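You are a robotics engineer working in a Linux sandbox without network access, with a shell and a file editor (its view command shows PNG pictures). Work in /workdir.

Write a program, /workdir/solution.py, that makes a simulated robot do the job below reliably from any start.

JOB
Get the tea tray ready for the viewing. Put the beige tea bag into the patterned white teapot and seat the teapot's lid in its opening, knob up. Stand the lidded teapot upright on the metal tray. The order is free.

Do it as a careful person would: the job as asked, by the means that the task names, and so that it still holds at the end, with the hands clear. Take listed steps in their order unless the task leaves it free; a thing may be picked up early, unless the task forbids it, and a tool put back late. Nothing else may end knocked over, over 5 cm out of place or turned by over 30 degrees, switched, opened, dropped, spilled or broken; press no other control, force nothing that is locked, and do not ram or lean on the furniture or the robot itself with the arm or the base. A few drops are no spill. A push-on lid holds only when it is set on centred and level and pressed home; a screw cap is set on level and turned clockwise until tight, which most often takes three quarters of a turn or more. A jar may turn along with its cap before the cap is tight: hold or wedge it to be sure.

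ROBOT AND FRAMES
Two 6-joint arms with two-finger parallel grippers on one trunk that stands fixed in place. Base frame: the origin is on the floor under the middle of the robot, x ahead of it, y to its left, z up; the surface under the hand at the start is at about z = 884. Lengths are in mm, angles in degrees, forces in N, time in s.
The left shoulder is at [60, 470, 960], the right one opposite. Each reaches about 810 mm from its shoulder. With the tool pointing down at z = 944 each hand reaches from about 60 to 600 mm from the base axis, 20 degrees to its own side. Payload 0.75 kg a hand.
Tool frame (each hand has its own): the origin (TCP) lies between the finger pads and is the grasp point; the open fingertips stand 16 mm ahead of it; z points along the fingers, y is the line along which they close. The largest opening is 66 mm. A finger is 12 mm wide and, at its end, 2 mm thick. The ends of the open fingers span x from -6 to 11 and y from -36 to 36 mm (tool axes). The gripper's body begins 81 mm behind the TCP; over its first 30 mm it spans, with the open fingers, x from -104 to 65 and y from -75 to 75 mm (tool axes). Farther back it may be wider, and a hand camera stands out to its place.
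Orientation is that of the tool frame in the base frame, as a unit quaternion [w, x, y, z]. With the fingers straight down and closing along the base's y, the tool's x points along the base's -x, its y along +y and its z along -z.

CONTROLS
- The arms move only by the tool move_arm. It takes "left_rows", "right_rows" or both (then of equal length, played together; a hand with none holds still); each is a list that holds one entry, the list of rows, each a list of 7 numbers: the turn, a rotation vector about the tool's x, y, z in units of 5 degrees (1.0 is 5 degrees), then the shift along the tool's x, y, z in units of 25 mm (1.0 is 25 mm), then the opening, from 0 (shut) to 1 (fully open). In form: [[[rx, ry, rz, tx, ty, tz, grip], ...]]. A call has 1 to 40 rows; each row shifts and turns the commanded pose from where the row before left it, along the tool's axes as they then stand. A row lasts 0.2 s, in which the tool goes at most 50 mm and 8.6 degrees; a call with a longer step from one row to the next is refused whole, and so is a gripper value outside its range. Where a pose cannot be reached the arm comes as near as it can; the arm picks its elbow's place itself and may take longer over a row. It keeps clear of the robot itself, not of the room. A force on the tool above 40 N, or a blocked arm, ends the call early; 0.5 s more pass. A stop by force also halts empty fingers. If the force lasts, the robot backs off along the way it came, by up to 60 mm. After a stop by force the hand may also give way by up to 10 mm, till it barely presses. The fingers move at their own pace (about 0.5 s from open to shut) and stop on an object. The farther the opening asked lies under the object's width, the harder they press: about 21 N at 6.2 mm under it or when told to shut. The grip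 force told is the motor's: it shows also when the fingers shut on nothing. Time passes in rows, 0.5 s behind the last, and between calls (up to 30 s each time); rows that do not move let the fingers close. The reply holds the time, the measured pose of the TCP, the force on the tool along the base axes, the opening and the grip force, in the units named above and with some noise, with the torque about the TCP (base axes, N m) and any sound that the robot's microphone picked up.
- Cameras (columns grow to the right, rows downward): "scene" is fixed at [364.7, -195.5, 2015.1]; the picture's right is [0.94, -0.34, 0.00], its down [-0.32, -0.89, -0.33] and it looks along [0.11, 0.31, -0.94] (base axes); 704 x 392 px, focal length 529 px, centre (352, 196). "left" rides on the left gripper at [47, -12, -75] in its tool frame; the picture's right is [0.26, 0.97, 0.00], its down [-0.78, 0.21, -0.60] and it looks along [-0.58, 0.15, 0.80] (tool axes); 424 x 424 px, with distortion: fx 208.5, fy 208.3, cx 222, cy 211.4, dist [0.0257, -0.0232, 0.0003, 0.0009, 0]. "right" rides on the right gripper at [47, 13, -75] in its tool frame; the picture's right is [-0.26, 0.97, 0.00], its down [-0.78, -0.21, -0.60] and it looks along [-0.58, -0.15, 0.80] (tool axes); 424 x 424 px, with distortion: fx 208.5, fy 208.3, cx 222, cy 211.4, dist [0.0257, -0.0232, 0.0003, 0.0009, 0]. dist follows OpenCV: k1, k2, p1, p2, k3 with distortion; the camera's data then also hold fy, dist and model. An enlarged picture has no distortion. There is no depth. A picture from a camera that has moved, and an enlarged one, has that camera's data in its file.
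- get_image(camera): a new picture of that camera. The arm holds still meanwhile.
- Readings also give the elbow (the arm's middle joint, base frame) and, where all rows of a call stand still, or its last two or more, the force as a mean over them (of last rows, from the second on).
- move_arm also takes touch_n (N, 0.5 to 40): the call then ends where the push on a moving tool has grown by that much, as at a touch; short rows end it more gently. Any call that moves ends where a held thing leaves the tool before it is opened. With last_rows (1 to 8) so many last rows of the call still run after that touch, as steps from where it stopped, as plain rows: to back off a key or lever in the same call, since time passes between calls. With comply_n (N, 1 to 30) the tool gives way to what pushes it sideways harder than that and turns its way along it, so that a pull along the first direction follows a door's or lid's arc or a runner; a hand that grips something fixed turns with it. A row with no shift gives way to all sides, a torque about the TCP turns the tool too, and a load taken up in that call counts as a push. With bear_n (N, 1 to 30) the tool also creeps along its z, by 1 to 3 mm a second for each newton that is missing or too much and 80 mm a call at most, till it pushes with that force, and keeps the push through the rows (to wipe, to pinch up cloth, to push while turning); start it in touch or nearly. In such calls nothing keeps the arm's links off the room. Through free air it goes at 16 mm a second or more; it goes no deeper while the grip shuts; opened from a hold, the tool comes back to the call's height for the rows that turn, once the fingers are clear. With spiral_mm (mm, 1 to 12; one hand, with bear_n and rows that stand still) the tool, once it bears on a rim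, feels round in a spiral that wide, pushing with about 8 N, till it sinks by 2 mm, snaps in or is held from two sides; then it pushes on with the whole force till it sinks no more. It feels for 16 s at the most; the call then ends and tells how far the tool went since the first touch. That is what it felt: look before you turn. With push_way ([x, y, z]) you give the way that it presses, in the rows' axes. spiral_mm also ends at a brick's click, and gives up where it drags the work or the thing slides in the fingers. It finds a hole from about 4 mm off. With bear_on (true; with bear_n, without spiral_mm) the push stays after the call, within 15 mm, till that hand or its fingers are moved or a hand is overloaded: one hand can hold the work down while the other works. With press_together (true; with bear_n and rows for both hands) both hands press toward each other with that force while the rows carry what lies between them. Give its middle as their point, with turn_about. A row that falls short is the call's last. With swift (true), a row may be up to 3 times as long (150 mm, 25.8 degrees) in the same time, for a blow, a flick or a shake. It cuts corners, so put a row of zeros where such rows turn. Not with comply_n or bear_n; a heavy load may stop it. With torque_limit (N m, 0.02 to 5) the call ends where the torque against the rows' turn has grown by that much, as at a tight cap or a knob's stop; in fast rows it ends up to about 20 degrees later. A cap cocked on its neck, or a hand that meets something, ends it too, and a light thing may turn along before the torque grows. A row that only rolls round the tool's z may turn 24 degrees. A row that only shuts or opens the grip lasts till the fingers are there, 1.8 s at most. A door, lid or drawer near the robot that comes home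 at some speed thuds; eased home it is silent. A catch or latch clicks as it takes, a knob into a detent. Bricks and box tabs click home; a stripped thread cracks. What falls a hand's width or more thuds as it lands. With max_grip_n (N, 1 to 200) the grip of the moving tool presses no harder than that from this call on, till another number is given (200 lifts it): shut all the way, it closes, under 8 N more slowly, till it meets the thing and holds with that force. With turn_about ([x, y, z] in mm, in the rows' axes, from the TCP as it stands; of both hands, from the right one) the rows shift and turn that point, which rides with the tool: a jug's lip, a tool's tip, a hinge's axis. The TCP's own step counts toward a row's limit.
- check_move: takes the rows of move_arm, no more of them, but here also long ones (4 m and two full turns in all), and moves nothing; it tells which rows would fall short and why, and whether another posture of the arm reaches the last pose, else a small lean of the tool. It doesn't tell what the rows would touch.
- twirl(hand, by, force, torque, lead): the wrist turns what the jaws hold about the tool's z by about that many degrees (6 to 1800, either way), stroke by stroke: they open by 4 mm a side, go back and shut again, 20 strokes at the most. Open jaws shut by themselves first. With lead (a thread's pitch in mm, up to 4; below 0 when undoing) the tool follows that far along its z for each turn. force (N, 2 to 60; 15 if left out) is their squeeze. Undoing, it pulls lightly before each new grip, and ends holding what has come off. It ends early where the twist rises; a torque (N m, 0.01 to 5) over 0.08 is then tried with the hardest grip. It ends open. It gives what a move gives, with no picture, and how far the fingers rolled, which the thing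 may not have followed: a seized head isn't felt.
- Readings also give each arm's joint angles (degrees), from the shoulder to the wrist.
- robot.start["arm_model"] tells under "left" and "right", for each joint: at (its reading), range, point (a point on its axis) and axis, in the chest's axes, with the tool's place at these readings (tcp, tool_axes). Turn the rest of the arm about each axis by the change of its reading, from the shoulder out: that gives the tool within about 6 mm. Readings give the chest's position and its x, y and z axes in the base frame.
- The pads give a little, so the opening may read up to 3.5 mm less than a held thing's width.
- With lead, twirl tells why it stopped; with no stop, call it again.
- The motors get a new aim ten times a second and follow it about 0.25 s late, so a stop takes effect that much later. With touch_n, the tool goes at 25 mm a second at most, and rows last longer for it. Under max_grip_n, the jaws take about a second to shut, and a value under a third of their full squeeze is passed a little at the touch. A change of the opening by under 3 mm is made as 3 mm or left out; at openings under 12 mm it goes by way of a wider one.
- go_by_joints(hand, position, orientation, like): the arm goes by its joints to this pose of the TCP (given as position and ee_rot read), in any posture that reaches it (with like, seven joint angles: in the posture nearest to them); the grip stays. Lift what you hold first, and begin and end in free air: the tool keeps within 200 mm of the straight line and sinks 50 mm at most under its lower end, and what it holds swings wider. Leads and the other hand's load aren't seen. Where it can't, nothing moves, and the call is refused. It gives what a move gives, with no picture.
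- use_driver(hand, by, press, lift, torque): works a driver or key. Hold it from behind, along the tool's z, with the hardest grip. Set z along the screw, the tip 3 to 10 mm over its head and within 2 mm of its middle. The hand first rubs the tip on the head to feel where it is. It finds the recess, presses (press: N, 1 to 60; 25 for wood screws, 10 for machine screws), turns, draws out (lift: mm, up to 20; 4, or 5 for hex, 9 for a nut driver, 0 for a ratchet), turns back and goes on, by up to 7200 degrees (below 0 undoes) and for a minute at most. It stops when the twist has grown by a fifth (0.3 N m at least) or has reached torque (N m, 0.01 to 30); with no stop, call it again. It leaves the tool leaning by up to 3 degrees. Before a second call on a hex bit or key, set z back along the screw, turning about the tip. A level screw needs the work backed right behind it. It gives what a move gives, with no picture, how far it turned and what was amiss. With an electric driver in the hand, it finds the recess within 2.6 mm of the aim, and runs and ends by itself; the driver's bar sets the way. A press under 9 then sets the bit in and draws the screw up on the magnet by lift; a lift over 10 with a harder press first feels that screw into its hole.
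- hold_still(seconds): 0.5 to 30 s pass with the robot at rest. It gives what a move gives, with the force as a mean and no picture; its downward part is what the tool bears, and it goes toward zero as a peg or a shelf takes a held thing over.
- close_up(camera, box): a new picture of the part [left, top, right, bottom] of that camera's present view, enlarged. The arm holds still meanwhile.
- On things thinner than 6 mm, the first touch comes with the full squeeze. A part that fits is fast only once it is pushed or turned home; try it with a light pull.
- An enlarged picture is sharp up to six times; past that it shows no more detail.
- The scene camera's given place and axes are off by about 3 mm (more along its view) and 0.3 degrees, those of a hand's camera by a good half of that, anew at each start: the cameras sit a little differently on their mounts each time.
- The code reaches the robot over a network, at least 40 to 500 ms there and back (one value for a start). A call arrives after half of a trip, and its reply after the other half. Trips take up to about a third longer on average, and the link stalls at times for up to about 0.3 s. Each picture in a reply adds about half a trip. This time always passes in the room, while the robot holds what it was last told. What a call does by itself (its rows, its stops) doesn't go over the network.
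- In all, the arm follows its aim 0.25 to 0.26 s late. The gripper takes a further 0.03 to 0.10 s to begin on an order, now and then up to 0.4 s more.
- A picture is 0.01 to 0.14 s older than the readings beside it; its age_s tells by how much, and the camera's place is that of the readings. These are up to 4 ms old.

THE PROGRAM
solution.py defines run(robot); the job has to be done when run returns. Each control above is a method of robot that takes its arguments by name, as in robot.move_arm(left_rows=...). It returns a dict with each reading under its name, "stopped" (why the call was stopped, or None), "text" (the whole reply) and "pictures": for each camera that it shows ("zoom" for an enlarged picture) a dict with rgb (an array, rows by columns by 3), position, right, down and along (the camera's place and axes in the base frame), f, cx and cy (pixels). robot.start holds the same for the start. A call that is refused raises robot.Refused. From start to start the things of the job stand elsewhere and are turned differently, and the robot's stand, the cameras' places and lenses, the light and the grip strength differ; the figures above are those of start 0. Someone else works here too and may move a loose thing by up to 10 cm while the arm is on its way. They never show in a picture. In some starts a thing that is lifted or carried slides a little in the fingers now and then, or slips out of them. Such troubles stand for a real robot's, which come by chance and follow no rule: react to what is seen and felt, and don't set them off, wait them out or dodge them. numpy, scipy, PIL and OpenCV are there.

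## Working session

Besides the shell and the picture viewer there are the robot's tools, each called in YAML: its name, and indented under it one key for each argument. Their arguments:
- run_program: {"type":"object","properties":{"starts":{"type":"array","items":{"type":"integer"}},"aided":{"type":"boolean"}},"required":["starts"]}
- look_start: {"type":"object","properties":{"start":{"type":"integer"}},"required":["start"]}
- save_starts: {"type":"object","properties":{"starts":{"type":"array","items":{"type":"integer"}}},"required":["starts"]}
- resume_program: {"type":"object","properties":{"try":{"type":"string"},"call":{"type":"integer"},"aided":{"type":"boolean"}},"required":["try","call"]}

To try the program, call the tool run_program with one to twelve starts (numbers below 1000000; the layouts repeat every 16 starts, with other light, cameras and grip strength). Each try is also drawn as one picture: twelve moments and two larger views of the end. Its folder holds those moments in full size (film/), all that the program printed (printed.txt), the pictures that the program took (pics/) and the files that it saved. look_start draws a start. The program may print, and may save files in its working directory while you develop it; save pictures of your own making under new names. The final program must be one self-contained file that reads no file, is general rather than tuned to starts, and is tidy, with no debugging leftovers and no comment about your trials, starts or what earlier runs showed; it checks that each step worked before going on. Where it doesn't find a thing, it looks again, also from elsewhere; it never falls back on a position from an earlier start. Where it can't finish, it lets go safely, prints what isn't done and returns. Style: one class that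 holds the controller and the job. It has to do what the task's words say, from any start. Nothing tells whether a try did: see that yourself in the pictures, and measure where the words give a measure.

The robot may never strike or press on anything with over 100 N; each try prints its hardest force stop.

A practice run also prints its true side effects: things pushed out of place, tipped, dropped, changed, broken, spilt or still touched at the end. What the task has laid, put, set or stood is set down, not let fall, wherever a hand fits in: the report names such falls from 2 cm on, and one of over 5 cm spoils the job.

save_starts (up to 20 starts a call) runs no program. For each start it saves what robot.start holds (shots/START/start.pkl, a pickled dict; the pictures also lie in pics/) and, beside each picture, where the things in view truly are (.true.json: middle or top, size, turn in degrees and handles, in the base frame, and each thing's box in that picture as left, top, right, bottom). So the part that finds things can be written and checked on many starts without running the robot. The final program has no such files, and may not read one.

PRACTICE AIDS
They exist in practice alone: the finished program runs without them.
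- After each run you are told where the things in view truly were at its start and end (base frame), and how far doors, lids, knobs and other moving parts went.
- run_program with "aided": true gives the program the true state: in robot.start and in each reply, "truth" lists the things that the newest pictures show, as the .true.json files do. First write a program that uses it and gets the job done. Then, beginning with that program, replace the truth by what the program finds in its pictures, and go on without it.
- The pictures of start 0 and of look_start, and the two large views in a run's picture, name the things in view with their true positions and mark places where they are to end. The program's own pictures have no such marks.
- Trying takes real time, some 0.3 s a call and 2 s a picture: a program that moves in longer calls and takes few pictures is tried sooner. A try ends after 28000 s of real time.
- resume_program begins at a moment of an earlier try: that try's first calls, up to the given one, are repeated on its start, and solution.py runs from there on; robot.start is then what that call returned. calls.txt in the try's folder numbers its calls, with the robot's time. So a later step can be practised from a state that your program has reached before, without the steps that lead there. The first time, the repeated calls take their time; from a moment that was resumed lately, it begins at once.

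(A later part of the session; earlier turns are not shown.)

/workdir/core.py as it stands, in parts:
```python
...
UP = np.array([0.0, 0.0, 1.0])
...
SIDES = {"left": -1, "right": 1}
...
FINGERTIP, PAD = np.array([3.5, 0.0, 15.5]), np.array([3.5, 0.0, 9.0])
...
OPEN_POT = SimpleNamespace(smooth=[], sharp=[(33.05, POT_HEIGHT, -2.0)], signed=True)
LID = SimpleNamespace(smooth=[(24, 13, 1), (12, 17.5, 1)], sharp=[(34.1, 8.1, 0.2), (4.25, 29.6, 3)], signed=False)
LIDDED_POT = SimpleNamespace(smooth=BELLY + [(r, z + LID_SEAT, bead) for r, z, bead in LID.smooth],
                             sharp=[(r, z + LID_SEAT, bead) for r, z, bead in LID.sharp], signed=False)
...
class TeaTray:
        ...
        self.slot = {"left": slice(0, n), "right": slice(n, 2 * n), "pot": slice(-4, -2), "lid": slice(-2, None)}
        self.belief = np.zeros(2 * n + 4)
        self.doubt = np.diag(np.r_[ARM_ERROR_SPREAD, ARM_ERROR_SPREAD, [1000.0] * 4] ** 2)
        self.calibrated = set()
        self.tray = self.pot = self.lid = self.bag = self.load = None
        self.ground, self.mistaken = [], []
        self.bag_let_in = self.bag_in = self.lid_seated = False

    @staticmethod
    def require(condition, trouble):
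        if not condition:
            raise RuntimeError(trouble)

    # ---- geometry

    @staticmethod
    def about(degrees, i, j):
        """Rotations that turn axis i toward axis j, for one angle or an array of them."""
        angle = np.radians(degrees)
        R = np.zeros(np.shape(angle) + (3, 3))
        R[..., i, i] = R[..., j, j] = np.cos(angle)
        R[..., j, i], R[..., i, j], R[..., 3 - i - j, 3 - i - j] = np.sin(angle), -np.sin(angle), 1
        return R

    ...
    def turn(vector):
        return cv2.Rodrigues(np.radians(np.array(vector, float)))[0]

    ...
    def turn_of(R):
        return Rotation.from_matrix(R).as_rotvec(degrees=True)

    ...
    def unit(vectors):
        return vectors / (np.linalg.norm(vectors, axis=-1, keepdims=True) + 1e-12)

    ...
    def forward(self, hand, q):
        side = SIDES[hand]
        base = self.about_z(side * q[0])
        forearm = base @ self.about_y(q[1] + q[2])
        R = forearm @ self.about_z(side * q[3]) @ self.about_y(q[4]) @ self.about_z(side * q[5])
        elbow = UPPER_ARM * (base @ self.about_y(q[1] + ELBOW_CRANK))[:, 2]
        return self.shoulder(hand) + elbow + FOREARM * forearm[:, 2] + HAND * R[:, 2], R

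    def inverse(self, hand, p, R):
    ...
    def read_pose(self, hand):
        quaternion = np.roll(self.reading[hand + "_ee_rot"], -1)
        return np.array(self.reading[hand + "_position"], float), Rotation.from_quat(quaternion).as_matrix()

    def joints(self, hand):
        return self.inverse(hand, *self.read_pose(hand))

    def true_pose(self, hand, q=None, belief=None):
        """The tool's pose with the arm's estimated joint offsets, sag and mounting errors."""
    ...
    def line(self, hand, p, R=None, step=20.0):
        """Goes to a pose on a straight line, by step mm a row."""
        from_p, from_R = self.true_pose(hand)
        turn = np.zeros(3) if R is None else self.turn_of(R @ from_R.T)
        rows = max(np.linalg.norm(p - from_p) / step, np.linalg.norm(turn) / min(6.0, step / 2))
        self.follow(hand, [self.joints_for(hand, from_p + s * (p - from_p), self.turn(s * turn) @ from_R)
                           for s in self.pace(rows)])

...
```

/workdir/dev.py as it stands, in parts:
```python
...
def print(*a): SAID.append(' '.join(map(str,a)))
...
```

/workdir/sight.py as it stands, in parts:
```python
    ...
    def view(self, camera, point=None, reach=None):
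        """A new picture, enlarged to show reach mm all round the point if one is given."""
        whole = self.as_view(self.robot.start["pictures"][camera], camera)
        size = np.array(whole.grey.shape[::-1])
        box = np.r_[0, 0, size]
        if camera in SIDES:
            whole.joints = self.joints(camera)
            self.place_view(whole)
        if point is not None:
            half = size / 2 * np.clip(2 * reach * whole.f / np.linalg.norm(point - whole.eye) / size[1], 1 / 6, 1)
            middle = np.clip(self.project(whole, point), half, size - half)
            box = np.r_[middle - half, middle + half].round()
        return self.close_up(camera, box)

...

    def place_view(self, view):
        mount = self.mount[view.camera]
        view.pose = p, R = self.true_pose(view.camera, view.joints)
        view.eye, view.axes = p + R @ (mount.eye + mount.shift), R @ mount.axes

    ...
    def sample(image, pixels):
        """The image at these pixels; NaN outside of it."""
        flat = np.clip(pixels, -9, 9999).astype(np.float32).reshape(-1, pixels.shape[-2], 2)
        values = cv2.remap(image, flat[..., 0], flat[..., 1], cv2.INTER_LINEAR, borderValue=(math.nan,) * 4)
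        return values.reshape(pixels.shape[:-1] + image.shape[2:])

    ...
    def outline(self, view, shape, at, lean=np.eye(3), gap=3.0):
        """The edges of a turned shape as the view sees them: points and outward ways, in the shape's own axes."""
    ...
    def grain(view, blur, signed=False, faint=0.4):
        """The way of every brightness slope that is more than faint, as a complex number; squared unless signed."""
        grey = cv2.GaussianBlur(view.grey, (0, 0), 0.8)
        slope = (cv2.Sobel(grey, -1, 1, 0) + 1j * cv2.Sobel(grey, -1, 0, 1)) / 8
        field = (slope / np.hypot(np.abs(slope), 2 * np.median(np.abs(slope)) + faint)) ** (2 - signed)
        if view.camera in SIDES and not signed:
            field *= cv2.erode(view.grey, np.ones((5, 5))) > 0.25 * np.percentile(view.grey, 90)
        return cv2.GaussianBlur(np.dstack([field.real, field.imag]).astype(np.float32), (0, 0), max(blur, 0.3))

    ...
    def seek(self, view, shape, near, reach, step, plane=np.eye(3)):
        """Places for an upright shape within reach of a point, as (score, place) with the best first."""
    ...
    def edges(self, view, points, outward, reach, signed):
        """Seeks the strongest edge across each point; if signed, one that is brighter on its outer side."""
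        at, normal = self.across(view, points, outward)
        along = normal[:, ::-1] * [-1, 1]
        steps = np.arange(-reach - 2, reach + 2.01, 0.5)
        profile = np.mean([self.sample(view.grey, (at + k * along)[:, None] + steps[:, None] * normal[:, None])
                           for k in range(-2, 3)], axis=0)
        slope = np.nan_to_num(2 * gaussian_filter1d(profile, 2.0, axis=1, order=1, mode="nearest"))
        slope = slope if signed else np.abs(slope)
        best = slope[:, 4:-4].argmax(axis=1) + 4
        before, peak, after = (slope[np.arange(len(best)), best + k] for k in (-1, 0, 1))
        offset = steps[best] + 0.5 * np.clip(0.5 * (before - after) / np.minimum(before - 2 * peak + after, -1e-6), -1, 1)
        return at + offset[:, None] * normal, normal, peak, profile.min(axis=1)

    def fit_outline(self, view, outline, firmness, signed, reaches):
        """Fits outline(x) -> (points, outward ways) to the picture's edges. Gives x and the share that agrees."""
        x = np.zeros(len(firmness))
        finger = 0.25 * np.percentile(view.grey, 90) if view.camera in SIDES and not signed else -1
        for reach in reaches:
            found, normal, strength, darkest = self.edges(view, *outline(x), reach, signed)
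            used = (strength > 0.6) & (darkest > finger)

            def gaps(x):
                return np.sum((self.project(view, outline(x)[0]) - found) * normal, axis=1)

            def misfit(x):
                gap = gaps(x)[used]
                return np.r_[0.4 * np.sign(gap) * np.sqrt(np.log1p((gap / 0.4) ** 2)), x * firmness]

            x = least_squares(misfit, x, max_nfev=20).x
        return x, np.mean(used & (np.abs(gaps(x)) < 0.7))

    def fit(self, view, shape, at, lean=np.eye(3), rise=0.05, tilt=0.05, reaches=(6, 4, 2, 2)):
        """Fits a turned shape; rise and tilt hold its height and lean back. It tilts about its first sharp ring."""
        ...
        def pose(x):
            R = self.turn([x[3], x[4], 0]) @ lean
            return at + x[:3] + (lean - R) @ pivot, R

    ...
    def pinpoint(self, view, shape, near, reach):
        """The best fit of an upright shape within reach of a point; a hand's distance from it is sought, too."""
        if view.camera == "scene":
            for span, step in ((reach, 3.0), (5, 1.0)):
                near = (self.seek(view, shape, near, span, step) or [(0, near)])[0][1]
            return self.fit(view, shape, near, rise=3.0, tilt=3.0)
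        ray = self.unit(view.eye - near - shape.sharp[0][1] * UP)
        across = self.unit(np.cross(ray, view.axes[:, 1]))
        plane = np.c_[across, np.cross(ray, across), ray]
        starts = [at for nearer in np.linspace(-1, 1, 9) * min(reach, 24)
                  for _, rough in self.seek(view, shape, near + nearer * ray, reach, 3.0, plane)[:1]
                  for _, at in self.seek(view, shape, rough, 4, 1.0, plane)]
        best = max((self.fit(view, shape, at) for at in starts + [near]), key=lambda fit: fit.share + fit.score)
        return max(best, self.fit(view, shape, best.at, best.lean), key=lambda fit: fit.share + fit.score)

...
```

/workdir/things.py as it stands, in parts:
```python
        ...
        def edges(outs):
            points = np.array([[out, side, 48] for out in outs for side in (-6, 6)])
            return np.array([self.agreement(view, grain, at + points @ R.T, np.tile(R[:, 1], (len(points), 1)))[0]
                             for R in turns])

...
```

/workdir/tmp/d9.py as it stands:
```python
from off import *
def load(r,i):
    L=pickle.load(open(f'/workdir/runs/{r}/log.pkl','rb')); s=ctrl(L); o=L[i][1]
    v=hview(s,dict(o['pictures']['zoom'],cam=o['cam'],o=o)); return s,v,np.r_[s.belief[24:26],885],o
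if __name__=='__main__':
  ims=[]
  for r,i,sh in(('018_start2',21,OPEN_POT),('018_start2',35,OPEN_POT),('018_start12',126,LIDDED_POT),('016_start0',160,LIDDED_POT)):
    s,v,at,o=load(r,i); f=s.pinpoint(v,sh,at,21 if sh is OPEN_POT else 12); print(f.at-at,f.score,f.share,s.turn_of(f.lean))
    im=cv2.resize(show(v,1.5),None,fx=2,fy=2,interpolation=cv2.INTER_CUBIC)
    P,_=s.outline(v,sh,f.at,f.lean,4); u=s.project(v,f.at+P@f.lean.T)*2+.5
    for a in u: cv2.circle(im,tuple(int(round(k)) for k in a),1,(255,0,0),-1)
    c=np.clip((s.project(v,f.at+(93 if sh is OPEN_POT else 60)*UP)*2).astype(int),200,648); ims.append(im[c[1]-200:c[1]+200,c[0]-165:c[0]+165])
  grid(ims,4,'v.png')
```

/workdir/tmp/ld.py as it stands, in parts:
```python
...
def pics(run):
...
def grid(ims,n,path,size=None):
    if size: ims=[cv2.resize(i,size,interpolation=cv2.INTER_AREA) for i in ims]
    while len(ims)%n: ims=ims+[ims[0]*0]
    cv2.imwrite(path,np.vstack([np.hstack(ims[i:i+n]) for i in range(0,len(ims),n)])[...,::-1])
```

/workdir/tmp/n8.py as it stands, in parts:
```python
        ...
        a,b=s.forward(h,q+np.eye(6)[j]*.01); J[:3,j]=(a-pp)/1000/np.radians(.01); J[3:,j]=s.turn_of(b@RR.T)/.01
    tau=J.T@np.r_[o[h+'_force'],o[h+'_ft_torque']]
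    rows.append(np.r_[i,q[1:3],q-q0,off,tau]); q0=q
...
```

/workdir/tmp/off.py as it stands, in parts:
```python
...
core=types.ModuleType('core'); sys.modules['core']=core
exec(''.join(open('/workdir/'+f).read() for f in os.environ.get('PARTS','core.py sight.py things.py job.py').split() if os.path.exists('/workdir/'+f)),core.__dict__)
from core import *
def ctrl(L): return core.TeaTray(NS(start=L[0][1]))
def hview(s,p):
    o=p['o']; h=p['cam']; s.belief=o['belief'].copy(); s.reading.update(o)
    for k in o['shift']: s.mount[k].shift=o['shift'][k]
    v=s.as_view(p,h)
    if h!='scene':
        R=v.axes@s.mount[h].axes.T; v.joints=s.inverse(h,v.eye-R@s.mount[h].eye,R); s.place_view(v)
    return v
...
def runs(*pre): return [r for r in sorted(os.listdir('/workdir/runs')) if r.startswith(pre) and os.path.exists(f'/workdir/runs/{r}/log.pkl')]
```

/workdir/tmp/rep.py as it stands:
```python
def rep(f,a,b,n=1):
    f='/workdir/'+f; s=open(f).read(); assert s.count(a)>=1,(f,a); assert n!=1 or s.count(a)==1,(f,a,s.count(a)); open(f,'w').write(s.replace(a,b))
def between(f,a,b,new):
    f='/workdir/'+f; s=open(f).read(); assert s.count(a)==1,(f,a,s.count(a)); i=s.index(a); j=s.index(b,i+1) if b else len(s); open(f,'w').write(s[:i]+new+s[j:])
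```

View /workdir/tmp/v.png

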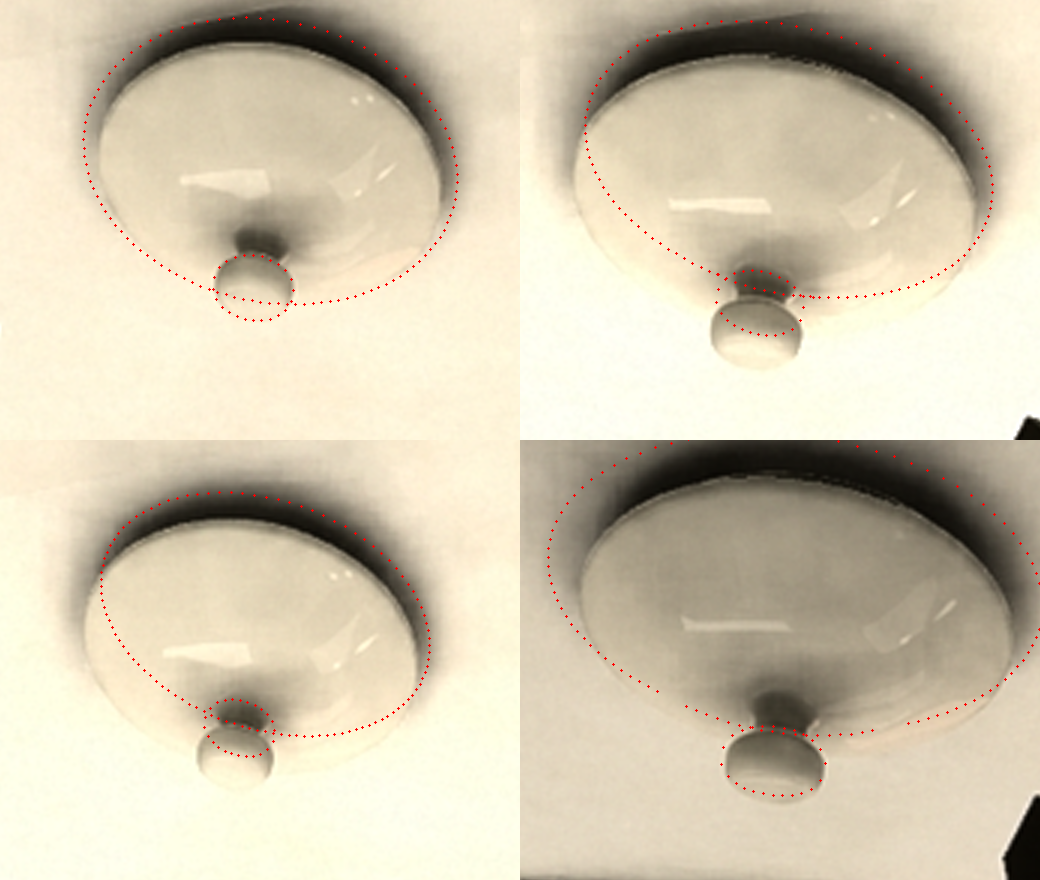

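```bash
cd /workdir/tmp; cp ../sight.py sight_old.py; python3 - <<'E'
from rep import *
rep('sight.py','''        if camera in SIDES:
            R = view.axes @ self.mount[camera].axes.T
''','''        view.free = self.free_of_fingers(view)
        if camera in SIDES:
            R = view.axes @ self.mount[camera].axes.T
''')
rep('sight.py','''    def place_view(self, view):''','''    @staticmethod
    def free_of_fingers(view):
        """A map that is 0 on and beside the black fingers, which unlike shadows reach into a hand's picture from its edge."""
        dark = np.pad((view.grey < 0.25 * np.percentile(view.grey, 90)) & (view.camera in SIDES), 1, constant_values=True)
        patches = cv2.connectedComponents(np.uint8(dark))[1]
        return cv2.erode(np.float32(patches != patches[0, 0])[1:-1, 1:-1], np.ones((5, 5)))

    def place_view(self, view):''')
rep('sight.py','''        if view.camera in SIDES and not signed:
            field *= cv2.erode(view.grey, np.ones((5, 5))) > 0.25 * np.percentile(view.grey, 90)
''','''        field *= 1 if signed else view.free
''')
between('sight.py','        profile = np.mean([self.sample(view.grey','        slope = np.nan','''        rays = at[:, None] + steps[:, None] * normal[:, None]
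        profile = np.mean([self.sample(view.grey, rays + k * along[:, None]) for k in range(-2, 3)], axis=0)
''')
rep('sight.py','''        return at + offset[:, None] * normal, normal, peak, profile.min(axis=1)
''','''        free = self.sample(view.free, rays[:, 3:-3]).min(axis=1) > (-1 if signed else 0.5)
        return at + offset[:, None] * normal, normal, free & (peak > 0.6)
''')
rep('sight.py','''        finger = 0.25 * np.percentile(view.grey, 90) if view.camera in SIDES and not signed else -1
''','')
rep('sight.py','''            found, normal, strength, darkest = self.edges(view, *outline(x), reach, signed)
            used = (strength > 0.6) & (darkest > finger)
''','''            found, normal, used = self.edges(view, *outline(x), reach, signed)
''')
rep('tmp/off.py',"    if h!='scene':\n","    if hasattr(s,'free_of_fingers'): v.free=s.free_of_fingers(v)\n    if h!='scene':\n")
E
cat > l2.py <<'E'
from off import *
import sys
from multiprocessing import Pool
def job(r):
    L,P=pics(r); s=ctrl(L); out=[]
    for n,p in enumerate(P):
        if p['tag'].endswith('pick_up_lid') and p['o']['T'].get('teapot lid',{}).get('centre',[0,0,0])[2]==901:
            if len(p['o']['belief'])!=28: continue
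            v=hview(s,p); at=np.r_[s.belief[26:28],885]
            f=s.pinpoint(v,LID,at,20); lean=np.degrees(np.arccos(-v.pose[1][2,2]))
            out.append('%s %d lean %2.0f d %s %.2f %.2f t%.0f'%(r,n,lean,(f.at-at).round(1),f.score,f.share,np.degrees(np.arccos(f.lean[2,2]))))
    return out
with Pool(8) as pool:
    for o in pool.map(job,runs('016','017','018','019','020')): print('\n'.join(o))
E
nproc; time python3 l2.py > new.txt; PARTS="core.py tmp/sight_old.py things.py job.py" python3 l2.py > old.txt; paste old.txt <(cut -d' ' -f5- new.txt) | sed 's/_start/_/' | tr -s ' ' | cut -c1-130
```

```text
2
016_0 35 lean 12 d [ 0.3 -1.2 -0.9] 0.69 0.87 t2	d [ 0.3 -1.2 -0.9] 0.69 0.87 t2
016_0 36 lean 12 d [0. 1.3 0.1] 0.62 0.67 t2	d [0. 1.3 0.1] 0.62 0.67 t2
016_14 32 lean 0 d [ 6.4 9.3 -4.2] 0.80 0.89 t2	0 d [ 6.4 9.3 -4.2] 0.80 0.89 t2
016_14 33 lean 0 d [-1. -0.7 -2.2] 0.70 0.82 t2	0 d [-1. -0.7 -2.2] 0.70 0.82 t2
	
	
016_8 68 lean 6 d [-4.8 0.3 -0.6] 0.81 0.91 t2	6 d [-4.8 0.3 -0.6] 0.81 0.91 t2
016_8 69 lean 6 d [-0.5 1.1 -0.3] 0.65 0.79 t3	6 d [-0.5 1.1 -0.3] 0.65 0.79 t3
016_8 87 lean 11 d [-3.4 -1.6 -1.5] 0.72 0.82 t1	d [-3.4 -1.6 -1.5] 0.72 0.82 t1
016_8 88 lean 12 d [0.5 0.8 0.3] 0.69 0.71 t2	d [0.5 0.8 0.3] 0.69 0.71 t2
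016_8 106 lean 15 d [ 2.2 0.2 -0.3] 0.75 0.84 t1	d [ 2.2 0.2 -0.3] 0.75 0.84 t1
016_8 107 lean 15 d [0.4 0.7 0.4] 0.69 0.71 t2	d [0.4 0.7 0.4] 0.69 0.71 t2
016_8 113 lean 18 d [-2.2 -1.2 -0.1] 0.75 0.73 t1	d [-2.2 -1.2 -0.1] 0.75 0.73 t1
016_8 114 lean 18 d [0.4 0.4 0.5] 0.66 0.76 t1	d [0.4 0.4 0.5] 0.66 0.76 t1
016_9 28 lean 0 d [-6. 4.4 0.1] 0.82 0.87 t1	0 d [-6. 4.4 0.1] 0.82 0.87 t1
016_9 29 lean 0 d [-0.7 -1. -0.2] 0.70 0.73 t2	0 d [-0.7 -1. -0.2] 0.70 0.73 t2
016_9 35 lean 2 d [-0.6 1.1 -0.3] 0.66 0.78 t0	2 d [-0.6 1.1 -0.3] 0.66 0.78 t0
016_9 36 lean 3 d [-0.2 -0.8 -0.5] 0.72 0.76 t1	3 d [-0.2 -0.8 -0.4] 0.72 0.76 t1
017_14 29 lean 3 d [ 2.8 7.6 -4.6] 0.79 0.84 t3	3 d [ 2.8 7.6 -4.6] 0.79 0.84 t3
017_14 30 lean 3 d [-1.3 -0.4 -1.2] 0.72 0.82 t2	3 d [-1.3 -0.4 -1.2] 0.72 0.82 t2
017_3 11 lean 24 d [-1. -1.1 -3.2] 0.60 0.78 t1	d [-1. -1.1 -3.2] 0.60 0.78 t1
017_3 12 lean 24 d [ 0.4 -0.2 0.1] 0.59 0.68 t1	d [ 0.4 -0.2 0.1] 0.59 0.68 t1
017_5 11 lean 14 d [-1.9 -0.1 -2.4] 0.67 0.87 t1	d [-1.9 -0.1 -2.4] 0.67 0.87 t1
017_5 12 lean 15 d [-0.7 0.5 -0.6] 0.58 0.69 t1	d [-0.7 0.5 -0.6] 0.58 0.69 t1
017_8 16 lean 0 d [ 3.7 5.6 -0.6] 0.74 0.82 t3	0 d [ 3.7 5.6 -0.6] 0.74 0.82 t3
017_8 17 lean 0 d [-0.2 1.4 -0.9] 0.80 0.85 t2	0 d [-0.2 1.4 -0.9] 0.80 0.85 t2
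018_10 31 lean 0 d [2.6 4.3 1. ] 0.86 0.93 t3	0 d [2.6 4.3 1. ] 0.86 0.93 t3
018_10 32 lean 0 d [-0. 0.9 1.4] 0.80 0.87 t3	0 d [-0. 0.9 1.4] 0.80 0.87 t3
018_11 23 lean 0 d [-1.1 3.2 -2.3] 0.82 0.91 t2	0 d [-1.1 3.2 -2.3] 0.82 0.91 t2
018_11 24 lean 0 d [-0.4 0.5 -2. ] 0.69 0.79 t3	0 d [-0.4 0.5 -2. ] 0.69 0.79 t3
018_12 27 lean 0 d [-2.1 -2.2 -0.1] 0.81 0.85 t1	0 d [-2.1 -2.2 -0.1] 0.81 0.85 t1
018_12 28 lean 0 d [0.2 0.5 1.1] 0.76 0.77 t1	0 d [0.2 0.5 1.1] 0.76 0.77 t1
018_13 47 lean 15 d [0.1 0.7 0.2] 0.74 0.89 t2	d [0.1 0.7 0.2] 0.74 0.89 t2
018_13 48 lean 15 d [ 0.1 -0.5 0.5] 0.73 0.80 t2	d [ 0.1 -0.5 0.5] 0.73 0.80 t2
018_13 91 lean 15 d [ 21.3 -16.7 -8.2] 0.80 0.82 t1	d [ 21.3 -16.7 -8.2] 0.80 0.82 t1
018_13 92 lean 15 d [-8.4 5.4 2.7] 0.76 0.85 t0	d [-8.4 5.4 2.7] 0.76 0.85 t0
018_15 30 lean 0 d [ 3.5 0.7 -1.3] 0.78 0.79 t2	0 d [ 3.5 0.7 -1.3] 0.78 0.79 t2
018_15 31 lean 0 d [-0.7 -0.3 -1.3] 0.73 0.80 t3	0 d [-0.7 -0.3 -1.3] 0.73 0.80 t3
	
018_6 36 lean 0 d [-1.8 1.7 -3. ] 0.86 0.91 t2	0 d [-1.8 1.7 -3. ] 0.86 0.91 t2
018_6 37 lean 0 d [-0.5 0.4 -1.8] 0.77 0.84 t3	0 d [-0.5 0.4 -1.8] 0.77 0.84 t3
018_8 66 lean 0 d [-7.1 -0.8 -1.5] 0.85 0.98 t2	0 d [-7.1 -0.8 -1.5] 0.85 0.98 t2
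018_8 67 lean 0 d [-0.7 1.3 -0.4] 0.75 0.85 t1	0 d [-0.7 1.3 -0.4] 0.75 0.85 t1
019_1 16 lean 21 d [ 5.7 4.7 -1.5] 0.79 0.83 t2	d [ 5.7 4.7 -1.5] 0.79 0.83 t2
019_1 17 lean 21 d [-0.6 0.4 -0.8] 0.75 0.76 t2	d [-0.6 0.4 -0.8] 0.75 0.76 t2
019_12 16 lean 0 d [-2.3 -2.1 -0.1] 0.81 0.81 t1	0 d [-2.3 -2.1 -0.1] 0.81 0.81 t1
019_12 17 lean 0 d [0.1 0.2 1.6] 0.75 0.75 t1	0 d [0.1 0.2 1.6] 0.75 0.75 t1
019_15 16 lean 0 d [ 2.2 0.5 -1.6] 0.76 0.82 t2	0 d [ 2.2 0.5 -1.6] 0.76 0.82 t2
019_15 17 lean 0 d [-0.5 -0.4 -1. ] 0.73 0.80 t3	0 d [-0.5 -0.4 -1. ] 0.73 0.80 t3
019_5 16 lean 14 d [-2. -0. -2.6] 0.70 0.85 t2	d [-2. -0. -2.6] 0.70 0.85 t2
019_5 17 lean 15 d [-0.4 0.7 -0.9] 0.61 0.74 t1	d [-0.4 0.7 -0.9] 0.61 0.74 t1
020_0 28 lean 12 d [ 0.2 -1. -1.1] 0.61 0.79 t2	d [ 0.2 -1. -1.1] 0.61 0.79 t2
020_0 29 lean 12 d [0.6 1.2 0.1] 0.55 0.66 t3	d [0.6 1.2 0.1] 0.55 0.66 t3
020_10 27 lean 0 d [3.9 5.5 1.5] 0.87 0.91 t3	0 d [3.9 5.5 1.5] 0.87 0.91 t3
020_10 28 lean 0 d [-0.4 0.8 1.4] 0.81 0.89 t3	0 d [-0.4 0.8 1.4] 0.81 0.89 t3
020_12 27 lean 0 d [-1.9 -2.1 0.2] 0.79 0.83 t1	0 d [-1.9 -2.1 0.2] 0.79 0.83 t1
020_12 28 lean 0 d [0.1 0.1 1.2] 0.74 0.79 t0	0 d [0.1 0.1 1.2] 0.74 0.79 t0
020_13 47 lean 15 d [ 0.2 0.2 -0.3] 0.74 0.90 t2	d [ 0.2 0.2 -0.3] 0.74 0.90 t2
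020_13 48 lean 15 d [ 4.4 -24.7 -4.8] 0.09 0.31 t11	d [ 4.5 -24.7 -4.9] 0.09 0.28 t11
020_13 54 lean 15 d [ 0.1 -0.1 0.5] 0.72 0.91 t2	d [ 0.1 -0.1 0.5] 0.72 0.91 t2
020_13 55 lean 15 d [-0. -0.2 0.8] 0.77 0.89 t2	d [-0. -0.2 0.8] 0.77 0.89 t2
020_14 32 lean 0 d [ 6.3 9.1 -4.4] 0.78 0.86 t2	0 d [ 6.3 9.1 -4.4] 0.78 0.86 t2
020_14 33 lean 0 d [-1.2 -0.5 -2.3] 0.73 0.81 t2	0 d [-1.2 -0.5 -2.3] 0.73 0.81 t2
020_2 36 lean 36 d [-8.3 -0.1 8.1] 0.58 0.51 t1	d [ 2.9 -5.1 -0.7] 0.57 0.69 t2
020_2 37 lean 36 d [ 4.7 -0.7 -7. ] 0.45 0.48 t6	d [ 4.7 -0.7 -7. ] 0.45 0.48 t6
020_2 41 lean 36 d [ 3.2 -1.1 -10.1] 0.46 0.51 t8	d [ 6.7 -5.1 -4. ] 0.53 0.67 t2
020_2 42 lean 36 d [-8.6 1.7 3.9] 0.55 0.40 t5	d [ 4.1 -2.4 -0.2] 0.55 0.64 t1
020_6 36 lean 0 d [-1.7 1.7 -3.3] 0.85 0.90 t3	0 d [-1.7 1.7 -3.3] 0.85 0.90 t3
020_6 37 lean 0 d [ 20.9 -15.9 2.5] 0.07 0.29 t7	0 d [ 10.7 -11.9 18.9] 0.06 0.31 t1
020_6 43 lean 0 d [-0.2 2.8 -2.6] 0.86 0.89 t2	0 d [-0.2 2.8 -2.6] 0.86 0.89 t2
020_6 44 lean 0 d [-0.2 0.2 -2.3] 0.76 0.88 t3	0 d [-0.2 0.2 -2.3] 0.76 0.88 t3
020_9 32 lean 0 d [-4.5 3.6 -0.3] 0.80 0.89 t2	0 d [-4.5 3.6 -0.3] 0.80 0.89 t2
020_9 33 lean 0 d [-0.4 -1.1 -0.4] 0.68 0.73 t2	0 d [-0.4 -1.1 -0.4] 0.68 0.73 t2
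real	0m21.687s
user	0m36.167s
sys	0m5.081s
```

```bash
cd /workdir/tmp; cat > l3.py <<'E'
from off import *
from d9 import load
s,v,at,o=load('020_start2',117); at=np.r_[s.belief[26:28],885]
print(at, s.turn_of(np.eye(3)))
for d in ([0,0,0],[5,-5,-1],[8,-5,-2],[3,-3,0],[10,-6,-4]):
    f=s.fit(v,LID,at+d); print(d,f.at-at,round(f.score,2),round(f.share,2),s.turn_of(f.lean))
near=at; shape=LID; view=v; reach=20
ray = s.unit(view.eye - near - shape.sharp[0][1] * UP)
across = s.unit(np.cross(ray, view.axes[:, 1]))
plane = np.c_[across, np.cross(ray, across), ray]
for nearer in np.linspace(-1,1,9)*20:
    a=s.seek(v,LID,near+nearer*ray,20,3.0,plane)[0]; b=s.seek(v,LID,a[1],4,1.0,plane)[0]; c=s.seek(v,LID,a[1],10,1.0,plane)[0]
    fb,fc=s.fit(v,LID,b[1]),s.fit(v,LID,c[1])
    print(nearer,'%.2f'%a[0],(a[1]-at).round(),'%.2f'%b[0],(b[1]-at).round(),'%.2f/%.2f'%(fb.score,fb.share),'| %.2f'%c[0],(c[1]-at).round(),'%.2f/%.2f'%(fc.score,fc.share),(fc.at-at).round())
cv2.imwrite('v.png',np.hstack([v.free*255,v.grey]))
E
python3 l3.py
```

```text
[412.668 428.93  885.   ] [0. 0. 0.]
[0, 0, 0] [ 0.214 -0.893 -0.025] 0.48 0.38 [0.571 3.661 0.   ]
[5, -5, -1] [ 9.856 -5.662 -7.241] 0.49 0.55 [-1.347  4.428  0.   ]
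[8, -5, -2] [ 8.918 -4.05  -1.974] 0.52 0.59 [-1.118 -1.169  0.   ]
[3, -3, 0] [ 4.517 -3.63  -0.164] 0.43 0.4 [ 2.258 -3.4    0.   ]
[10, -6, -4] [ 8.91  -4.048 -1.966] 0.52 0.6 [-1.124 -1.169  0.   ]
-20.0 0.44 [ 10.  -5. -17.] 0.53 [ 11.  -4. -17.] 0.45/0.35 | 0.53 [ 11.  -4. -17.] 0.45/0.35 [ 22.  -8. -24.]
-15.0 0.45 [ 10.  -1. -12.] 0.49 [  8.  -2. -14.] 0.45/0.34 | 0.49 [  8.  -2. -14.] 0.45/0.34 [ 22.  -8. -24.]
-10.0 0.45 [ 6.  0. -9.] 0.47 [ 6.  0. -9.] 0.47/0.39 | 0.51 [10. -4. -2.] 0.52/0.59 [ 9. -4. -2.]
-5.0 0.45 [ 2. -1. -5.] 0.48 [ 2. -1. -5.] 0.44/0.34 | 0.48 [ 2. -1. -5.] 0.44/0.34 [ 5. -1. -7.]
0.0 0.42 [-2.  0. -2.] 0.47 [-2.  0. -2.] 0.45/0.48 | 0.54 [ 2. -1.  2.] 0.52/0.59 [ 9. -4. -2.]
5.0 0.38 [-2.  1.  5.] 0.50 [-2.  1.  5.] 0.52/0.37 | 0.50 [-2.  1.  5.] 0.52/0.37 [ 1. -1.  2.]
10.0 0.33 [-5.  3.  9.] 0.45 [-7.  3.  7.] 0.53/0.38 | 0.45 [-7.  3.  7.] 0.53/0.38 [ 1. -1.  2.]
15.0 0.28 [-15.   5.   5.] 0.34 [-14.   6.   5.] 0.36/0.33 | 0.34 [-14.   6.   5.] 0.36/0.33 [-6.  2. -3.]
20.0 0.24 [-17.   9.   8.] 0.30 [-18.   8.   7.] 0.21/0.25 | 0.30 [-18.   8.   7.] 0.21/0.25 [-17.   8.   5.][ WARN:0@1.392] global loadsave.cpp:1063 imwrite_ Unsupported depth image for selected encoder is fallbacked to CV_8U.
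```

```bash
cd /workdir/tmp; python3 - <<'E'
from rep import *
rep('sight.py','self.seek(view, shape, rough, 4, 1.0, plane)]','self.seek(view, shape, rough, 7, 1.0, plane)]')
E
cat > l4.py <<'E'
from off import *
import sys
from multiprocessing import Pool
def job(r):
    L,P=pics(r); s=ctrl(L); out=[]
    for n,p in enumerate(P):
        T=p['o']['T']
        if len(p['o']['belief'])!=28: continue
        if p['tag'].endswith('pick_up_lid') and T.get('teapot lid',{}).get('centre',[0,0,0])[2]==901 and r.endswith('start2'):
            v=hview(s,p); at=np.r_[s.belief[26:28],885]; sh=LID; k='lid'
        elif p['tag'].endswith('see_pot'):
            v=hview(s,p); at=np.r_[s.belief[24:26],885]; k='lidded' if 'take_hold' in p['tag'] else 'open'; sh=LIDDED_POT if k=='lidded' else OPEN_POT
            if k=='open' and n%4: continue
        else: continue
        f=s.pinpoint(v,sh,at,21)
        out.append((r[1:3]+'_'+r[9:],n,k,(f.at-at).round(1),f.score,f.share,np.degrees(np.arccos(f.lean[2,2]))))
    return out
if __name__=='__main__':
  with Pool(2) as pool: pickle.dump(sum(pool.map(job,runs('018','020')+['019_start12']),[]),open(sys.argv[1],'wb'))
E
time python3 l4.py new.pkl; PARTS="core.py tmp/sight_old.py things.py job.py" python3 l4.py old.pkl; python3 - <<'E'
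import pickle,numpy as np
np.set_printoptions(precision=1,suppress=True)
A,B=(pickle.load(open(f,'rb')) for f in('old.pkl','new.pkl'))
print(len(A))
for a,b in zip(A,B):
    if a[2]=='lidded' and not a[0].startswith('19') or np.linalg.norm(a[3]-b[3])>1: print(*a[:4],'%.2f %.2f t%.0f |'%a[4:],b[3],'%.2f %.2f t%.0f'%b[4:])
E
```

```text
80
18_11 32 lidded [ 1.2  0.1 -3.9] 0.65 0.65 t2 | [ 1.1  0.1 -3.9] 0.66 0.65 t2
18_11 39 lidded [-1.8  3.5 -5.4] 0.52 0.57 t1 | [-1.8  3.6 -5.4] 0.61 0.64 t1
18_12 36 lidded [13.6 17.7 -2.2] 0.46 0.62 t2 | [13.7 17.8 -2.1] 0.53 0.65 t3
18_15 39 lidded [ 5.6 -5.6 -0.6] 0.57 0.68 t4 | [ 5.7 -5.6 -0.6] 0.58 0.70 t4
18_6 108 lidded [3.7 5.5 1.3] 0.42 0.53 t2 | [3.6 5.5 1.3] 0.47 0.57 t2
18_8 84 lidded [ 7.4  2.4 -2.8] 0.32 0.41 t1 | [ 7.4  2.4 -2.8] 0.32 0.41 t1
20_0 37 lidded [-0.7 -2.9  6.2] 0.42 0.46 t3 | [-0.5 -2.8  6.1] 0.47 0.49 t2
20_10 36 lidded [2.  5.1 0.6] 0.45 0.61 t3 | [2.  5.1 0.6] 0.45 0.61 t3
20_12 36 lidded [4.  6.8 0.8] 0.48 0.61 t3 | [4.  6.9 0.8] 0.49 0.62 t3
20_12 41 lidded [3.3 5.6 0.4] 0.45 0.65 t2 | [3.3 5.6 0.4] 0.48 0.68 t2
20_13 63 lidded [7.3 1.7 1.7] 0.43 0.61 t3 | [7.2 1.7 1.7] 0.43 0.61 t2
20_13 70 lidded [-4.2 -4.9  0.1] 0.38 0.57 t3 | [-4.2 -4.9  0. ] 0.38 0.57 t3
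20_14 41 lidded [ 2.9 -4.6  0.8] 0.43 0.63 t3 | [ 2.9 -4.6  0.8] 0.44 0.64 t3
20_2 36 lid [-8.2 -0.1  8. ] 0.57 0.52 t1 | [ 2.9 -5.1 -0.7] 0.57 0.69 t2
20_2 37 lid [ 4.7 -0.7 -7. ] 0.45 0.48 t6 | [ 8.9 -4.1 -2. ] 0.52 0.60 t2
20_2 41 lid [-4.8 -1.6 -1.5] 0.54 0.47 t3 | [ 6.7 -5.1 -4.1] 0.53 0.69 t2
20_2 42 lid [-7.7  1.1  3.3] 0.54 0.45 t5 | [ 4.1 -2.4 -0.2] 0.55 0.64 t1
20_6 52 lidded [3.4 4.8 1.5] 0.40 0.50 t2 | [3.3 4.8 1.5] 0.46 0.55 t2
20_9 41 lidded [11.3 -1.8  4.6] 0.41 0.42 t7 | [ 8.2 -1.4  4.6] 0.52 0.57 t3
real	0m19.799s
user	0m37.121s
sys	0m1.803s
```

```bash
cd /workdir/tmp; cat > t1.py <<'E'
from off import *
import sys
r,a,b=sys.argv[1],int(sys.argv[2]),int(sys.argv[3])
L=pickle.load(open(f'/workdir/runs/{r}/log.pkl','rb'))
s=ctrl(L)
for i in range(a,b):
    o=L[i][1]
    if L[i][0]=='move':
        s.reading.update(o); s.belief=o['belief']
        h='left' if 'left_rows' in o['args'] else 'right'
        p,R=s.true_pose(h); tip=p+R@FINGERTIP; d=tip-np.r_[s.belief[24:26],885]; u=s.unit(-R[:,2]*[1,1,0])
        print(i,h[0],tip.round(1),'out %.1f side %.1f up %.1f'%(d@u,np.cross(u,d)[2],d[2]),'q2 %.0f'%s.joints(h)[2],o[h+'_force'],'w',o[h+'_grip_width'],len(o['args'][h+'_rows'][0]),(o['stopped'] or '')[:40])
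    else: print(i,o['tag'],o['cam'],o['T'].get('teapot',{}).get('centre'),o['T'].get('teapot',{}).get('yaw'))
E
python3 t1.py 020_start12 122 170
```

```text
122 r [ 275.8   89.7 1059.4] out 82.0 side 2.6 up 174.4 q2 48 [-4.6, -21.8, -7.6] w 65.9 21 
123 r [ 274.1   92.8 1003.8] out 81.7 side -1.4 up 118.8 q2 60 [5.3, 22.7, 4.3] w 65.9 3 
124 take_hold_of_pot/see_pot right [346.0, 139.0, 932.0] -146.0
125 take_hold_of_pot/spout_is_gone scene [346.0, 139.0, 932.0] -146.0
126 r [276.2  89.9 959.8] out 82.9 side 1.1 up 74.8 q2 69 [1.7, 11.7, 3.1] w 65.9 3 
127 r [276.3  89.8 959.3] out 82.9 side 1.3 up 74.3 q2 70 [-0.1, 7.4, 1.7] w 44.0 3 
128 take_hold_of_pot/spout_is_gone scene [346.0, 139.0, 932.0] -146.0
129 r [292.  101.7 940.1] out 63.2 side -1.1 up 55.1 q2 67 [-5.6, -19.2, -0.2] w 44.0 5 
130 r [293.  103.2 928.1] out 61.6 side -0.7 up 43.1 q2 66 [-2.5, -16.3, -0.8] w 44.0 2 
131 r [291.4 101.  922.5] out 64.2 side 1.0 up 37.5 q2 67 [5.7, 17.3, 1.0] w 44.0 1 
132 r [291.8 102.6 925.3] out 62.9 side -0.8 up 40.3 q2 67 [-1.6, -2.1, -4.9] w 44.0 1 
133 r [292.3 102.8 926.1] out 62.4 side -0.7 up 41.1 q2 67 [3.8, 20.6, -1.8] w 44.0 1 
134 r [291.8  99.4 924.3] out 64.7 side 2.4 up 39.3 q2 67 [5.0, 22.8, -1.2] w 44.0 1 
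135 r [298.1 110.7 941.2] out 53.1 side -5.2 up 56.2 q2 63 [-6.9, -21.7, -3.4] w 44.2 4 
136 r [299.  110.7 941.1] out 52.4 side -4.5 up 56.1 q2 63 [-6.4, -20.4, -0.6] w 11.0 3 
137 r [300.6 110.7 941.9] out 51.1 side -3.4 up 56.9 q2 63 [-0.4, 2.9, 3.8] w 36.2 3 
138 r [274.8  90.6 967.6] out 83.7 side -0.4 up 82.6 q2 68 [5.5, 20.1, -0.2] w 36.2 5 
139 r [274.5  90.  967.5] out 84.2 side -0.0 up 82.5 q2 69 [5.7, 19.4, -1.3] w 65.9 3 
140 r [ 271.7   89.6 1080.6] out 86.8 side -2.3 up 195.6 q2 48 [-4.3, -22.3, -10.4] w 65.9 5 
141 r [ 300.8 -474.9 1151.6] out 579.6 side -200.5 up 266.6 q2 87 [10.9, 1.2, 7.2] w 65.9 21 
142 survey/find scene [353.0, 145.0, 932.0] -146.0
143 survey/find scene [353.0, 145.0, 932.0] -146.0
144 r [ 275.5   89.5 1060.1] out 90.8 side 6.1 up 175.1 q2 48 [-5.2, -21.5, -6.4] w 65.9 21 
145 r [278.5  94.3 998.6] out 85.9 side 2.3 up 113.6 q2 59 [3.6, 20.1, 3.5] w 65.9 3 
146 take_hold_of_pot/see_pot right [353.0, 145.0, 932.0] -146.0
147 take_hold_of_pot/spout_is_gone scene [353.0, 145.0, 932.0] -146.0
148 r [281.7  98.8 974. ] out 82.1 side -2.1 up 89.0 q2 65 [-0.1, 4.0, 5.5] w 65.9 3 
149 r [282.4  98.7 972.7] out 81.5 side -1.5 up 87.7 q2 65 [-0.1, -0.8, 3.3] w 44.0 3 
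150 take_hold_of_pot/spout_is_gone scene [353.0, 145.0, 932.0] -146.0
151 r [296.7 109.5 931. ] out 63.6 side -2.2 up 46.0 q2 63 [-5.4, -19.2, -1.0] w 44.0 7 
152 r [299.1 109.4 928.7] out 61.7 side -0.5 up 43.7 q2 63 [-6.7, -20.8, -2.8] w 44.0 1 
153 r [303.6 114.5 926.8] out 55.2 side -2.2 up 41.8 q2 60 [-7.4, -23.2, -2.2] w 44.2 3 
154 r [304.4 114.3 927.3] out 54.6 side -1.5 up 42.3 q2 60 [-5.8, -21.8, -0.5] w 7.0 3 
155 r [306.1 112.5 956.8] out 54.1 side 2.1 up 71.8 q2 54 [-0.7, -3.6, -11.2] w 7.0 8 
156 r [304.9 112.3 966.2] out 55.2 side 1.0 up 81.2 q2 54 [8.1, 31.4, -1.7] w 7.0 3 
157 r [304.2 114.3 973.9] out 54.8 side -1.9 up 88.9 q2 54 [1.1, 3.1, -10.7] w 7.0 2 
158 r [336.1  46.6 976.2] out 65.8 side 71.9 up 91.2 q2 76 [7.4, 23.0, -2.3] w 6.9 14 
159 r [339.7 -57.8 979.5] out 120.2 side 161.2 up 94.5 q2 102 [6.6, 16.9, -2.7] w 6.7 14 
160 r [ 442.4 -126.6  980.8] out 78.0 side 273.8 up 95.8 q2 101 [-11.3, -10.5, -6.5] w 6.7 14 
161 r [ 549.1 -127.8  972.1] out -14.5 side 335.3 up 87.1 q2 79 [-16.0, -11.6, -7.6] w 6.7 14 
162 r [603.9 -81.1 972.2] out -90.8 side 325.6 up 87.2 q2 50 [-21.2, -16.7, -8.3] w 6.7 14 
163 r [603.9 -84.6 966.4] out -87.9 side 328.8 up 81.4 q2 51 [17.7, 14.7, 0.6] w 6.7 1 
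164 r [604.  -82.3 967.5] out -85.0 side 328.0 up 82.5 q2 51 [7.3, 4.5, -6.5] w 6.7 2 
165 r [604.4 -82.6 969. ] out -90.5 side 327.1 up 84.0 q2 51 [14.8, 10.2, -7.8] w 6.7 2 
166 r [604.1 -84.8 974.1] out -88.3 side 328.9 up 89.1 q2 52 [26.3, 19.9, -1.5] w 6.7 1 
167  right [655.0, -51.0, 969.0] -146.0
168 tray_has_moved scene [655.0, -51.0, 969.0] -146.0
169 r [603.1 -83.6 955.9] out -86.1 side 327.9 up 70.9 q2 56 [9.8, 6.5, 2.0] w 6.7 8 
```

```bash
cd /workdir/tmp; cat > c1.py <<'E'
from off import *
from scipy.optimize import least_squares
import matplotlib; matplotlib.use('Agg'); import matplotlib.pyplot as plt
def jac(s,h,q):
    p0,R0=s.forward(h,q); J=[]
    for d in np.eye(6)*0.01:
        p,R=s.forward(h,q+d); J.append(np.r_[(p-p0)/1000,np.radians(s.turn_of(R@R0.T))]/np.radians(0.01))
    return np.array(J).T
def track(r,h):
    L=pickle.load(open(f'/workdir/runs/{r}/log.pkl','rb')); s=ctrl(L)
    p,R=s.read_pose(h); out=[]
    def add(i,o,n):
        q=s.joints(h); tau=jac(s,h,q).T@np.r_[o[h+'_force'],o[h+'_ft_torque']]
        out.append(NS(i=i,p=p.copy(),R=R.copy(),q=q,tau=tau,n=n,tag=o.get('tag',''),w=o[h+'_grip_width']))
    add(0,L[0][1],0)
    for i,(k,o) in enumerate(L):
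        if k!='move' or h+'_rows' not in o['args']: continue
        if o['stopped']: break
        for row in o['args'][h+'_rows'][0]:
            p=p+R@(25*np.array(row[3:6])); R=R@s.turn(5*np.array(row[:3]))
        s.reading.update(o); add(i,o,len(o['args'][h+'_rows'][0]))
    return s,out
if __name__=='__main__':
  fig,ax=plt.subplots(4,6,figsize=(18,11))
  for row,(r,h) in enumerate((('020_start12','right'),('020_start12','left'),('020_start0','left'),('020_start10','right'))):
    s,T=track(r,h)
    D=np.array([s.inverse(h,t.p,t.R)-t.q for t in T]); tau=np.array([t.tau for t in T])
    print(r,h,len(T),D.std(0))
    for j in range(6): ax[row,j].scatter(tau[:,j],D[:,j],c=np.arange(len(T)),s=9); ax[row,j].grid()
  plt.tight_layout(); plt.savefig('v.png',dpi=80)
E
python3 c1.py
```

```text
Traceback (most recent call last):
  File "/workdir/tmp/c1.py", line 3, in <module>
    import matplotlib; matplotlib.use('Agg'); import matplotlib.pyplot as plt
    ^^^^^^^^^^^^^^^^^
ModuleNotFoundError: No module named 'matplotlib'
```

View /workdir/tmp/v.png

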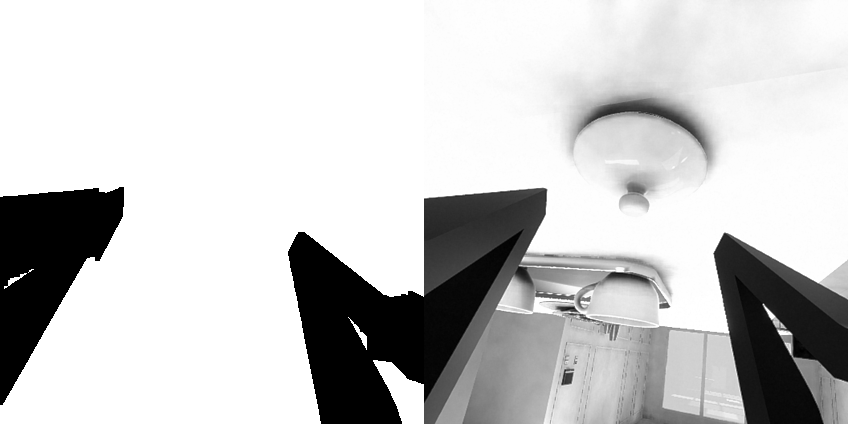

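```bash
cd /workdir/tmp; cat > pl.py <<'E'
import cv2,numpy as np
def scat(x,y,title='',S=260,c=None):
    im=np.full((S,S,3),255,np.uint8); x=np.asarray(x); y=np.asarray(y)
    xr=max(np.abs(x).max(),1e-6)*1.05; yr=max(np.abs(y).max(),1e-6)*1.05
    cv2.line(im,(S//2,0),(S//2,S),(200,200,200)); cv2.line(im,(0,S//2),(S,S//2),(200,200,200)); cv2.rectangle(im,(0,0),(S-1,S-1),(0,0,0))
    c=np.linspace(0,1,len(x)) if c is None else (np.asarray(c)-np.min(c))/(np.ptp(c)+1e-9)
    for a,b,k in zip(x,y,c): cv2.circle(im,(int(S/2+a/xr*S/2),int(S/2-b/yr*S/2)),2,(int(255*k),0,int(255*(1-k))),-1)
    cv2.putText(im,'%s x%.2f y%.2f'%(title,xr,yr),(3,12),0,.4,(0,0,0)); return im
E
python3 - <<'E'
s=open('c1.py').read()
s=s.replace("import matplotlib; matplotlib.use('Agg'); import matplotlib.pyplot as plt","from pl import scat").replace("fig,ax=plt.subplots(4,6,figsize=(18,11))","ims=[]").replace("ax[row,j].scatter(tau[:,j],D[:,j],c=np.arange(len(T)),s=9); ax[row,j].grid()","ims.append(scat(tau[:,j],D[:,j],'j%d'%j))").replace("plt.tight_layout(); plt.savefig('v.png',dpi=80)","grid(ims,6,'v.png')")
open('c1.py','w').write(s)
E
python3 c1.py
```

```text
020_start12 right 80 [0.2   1.102 0.716 0.308 0.501 0.297]
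020_start12 left 77 [0.259 1.024 0.66  0.364 0.498 0.287]
020_start0 left 120 [0.214 1.024 0.528 0.359 0.407 0.341]
020_start10 right 59 [0.155 1.112 0.582 0.262 0.615 0.234]
```

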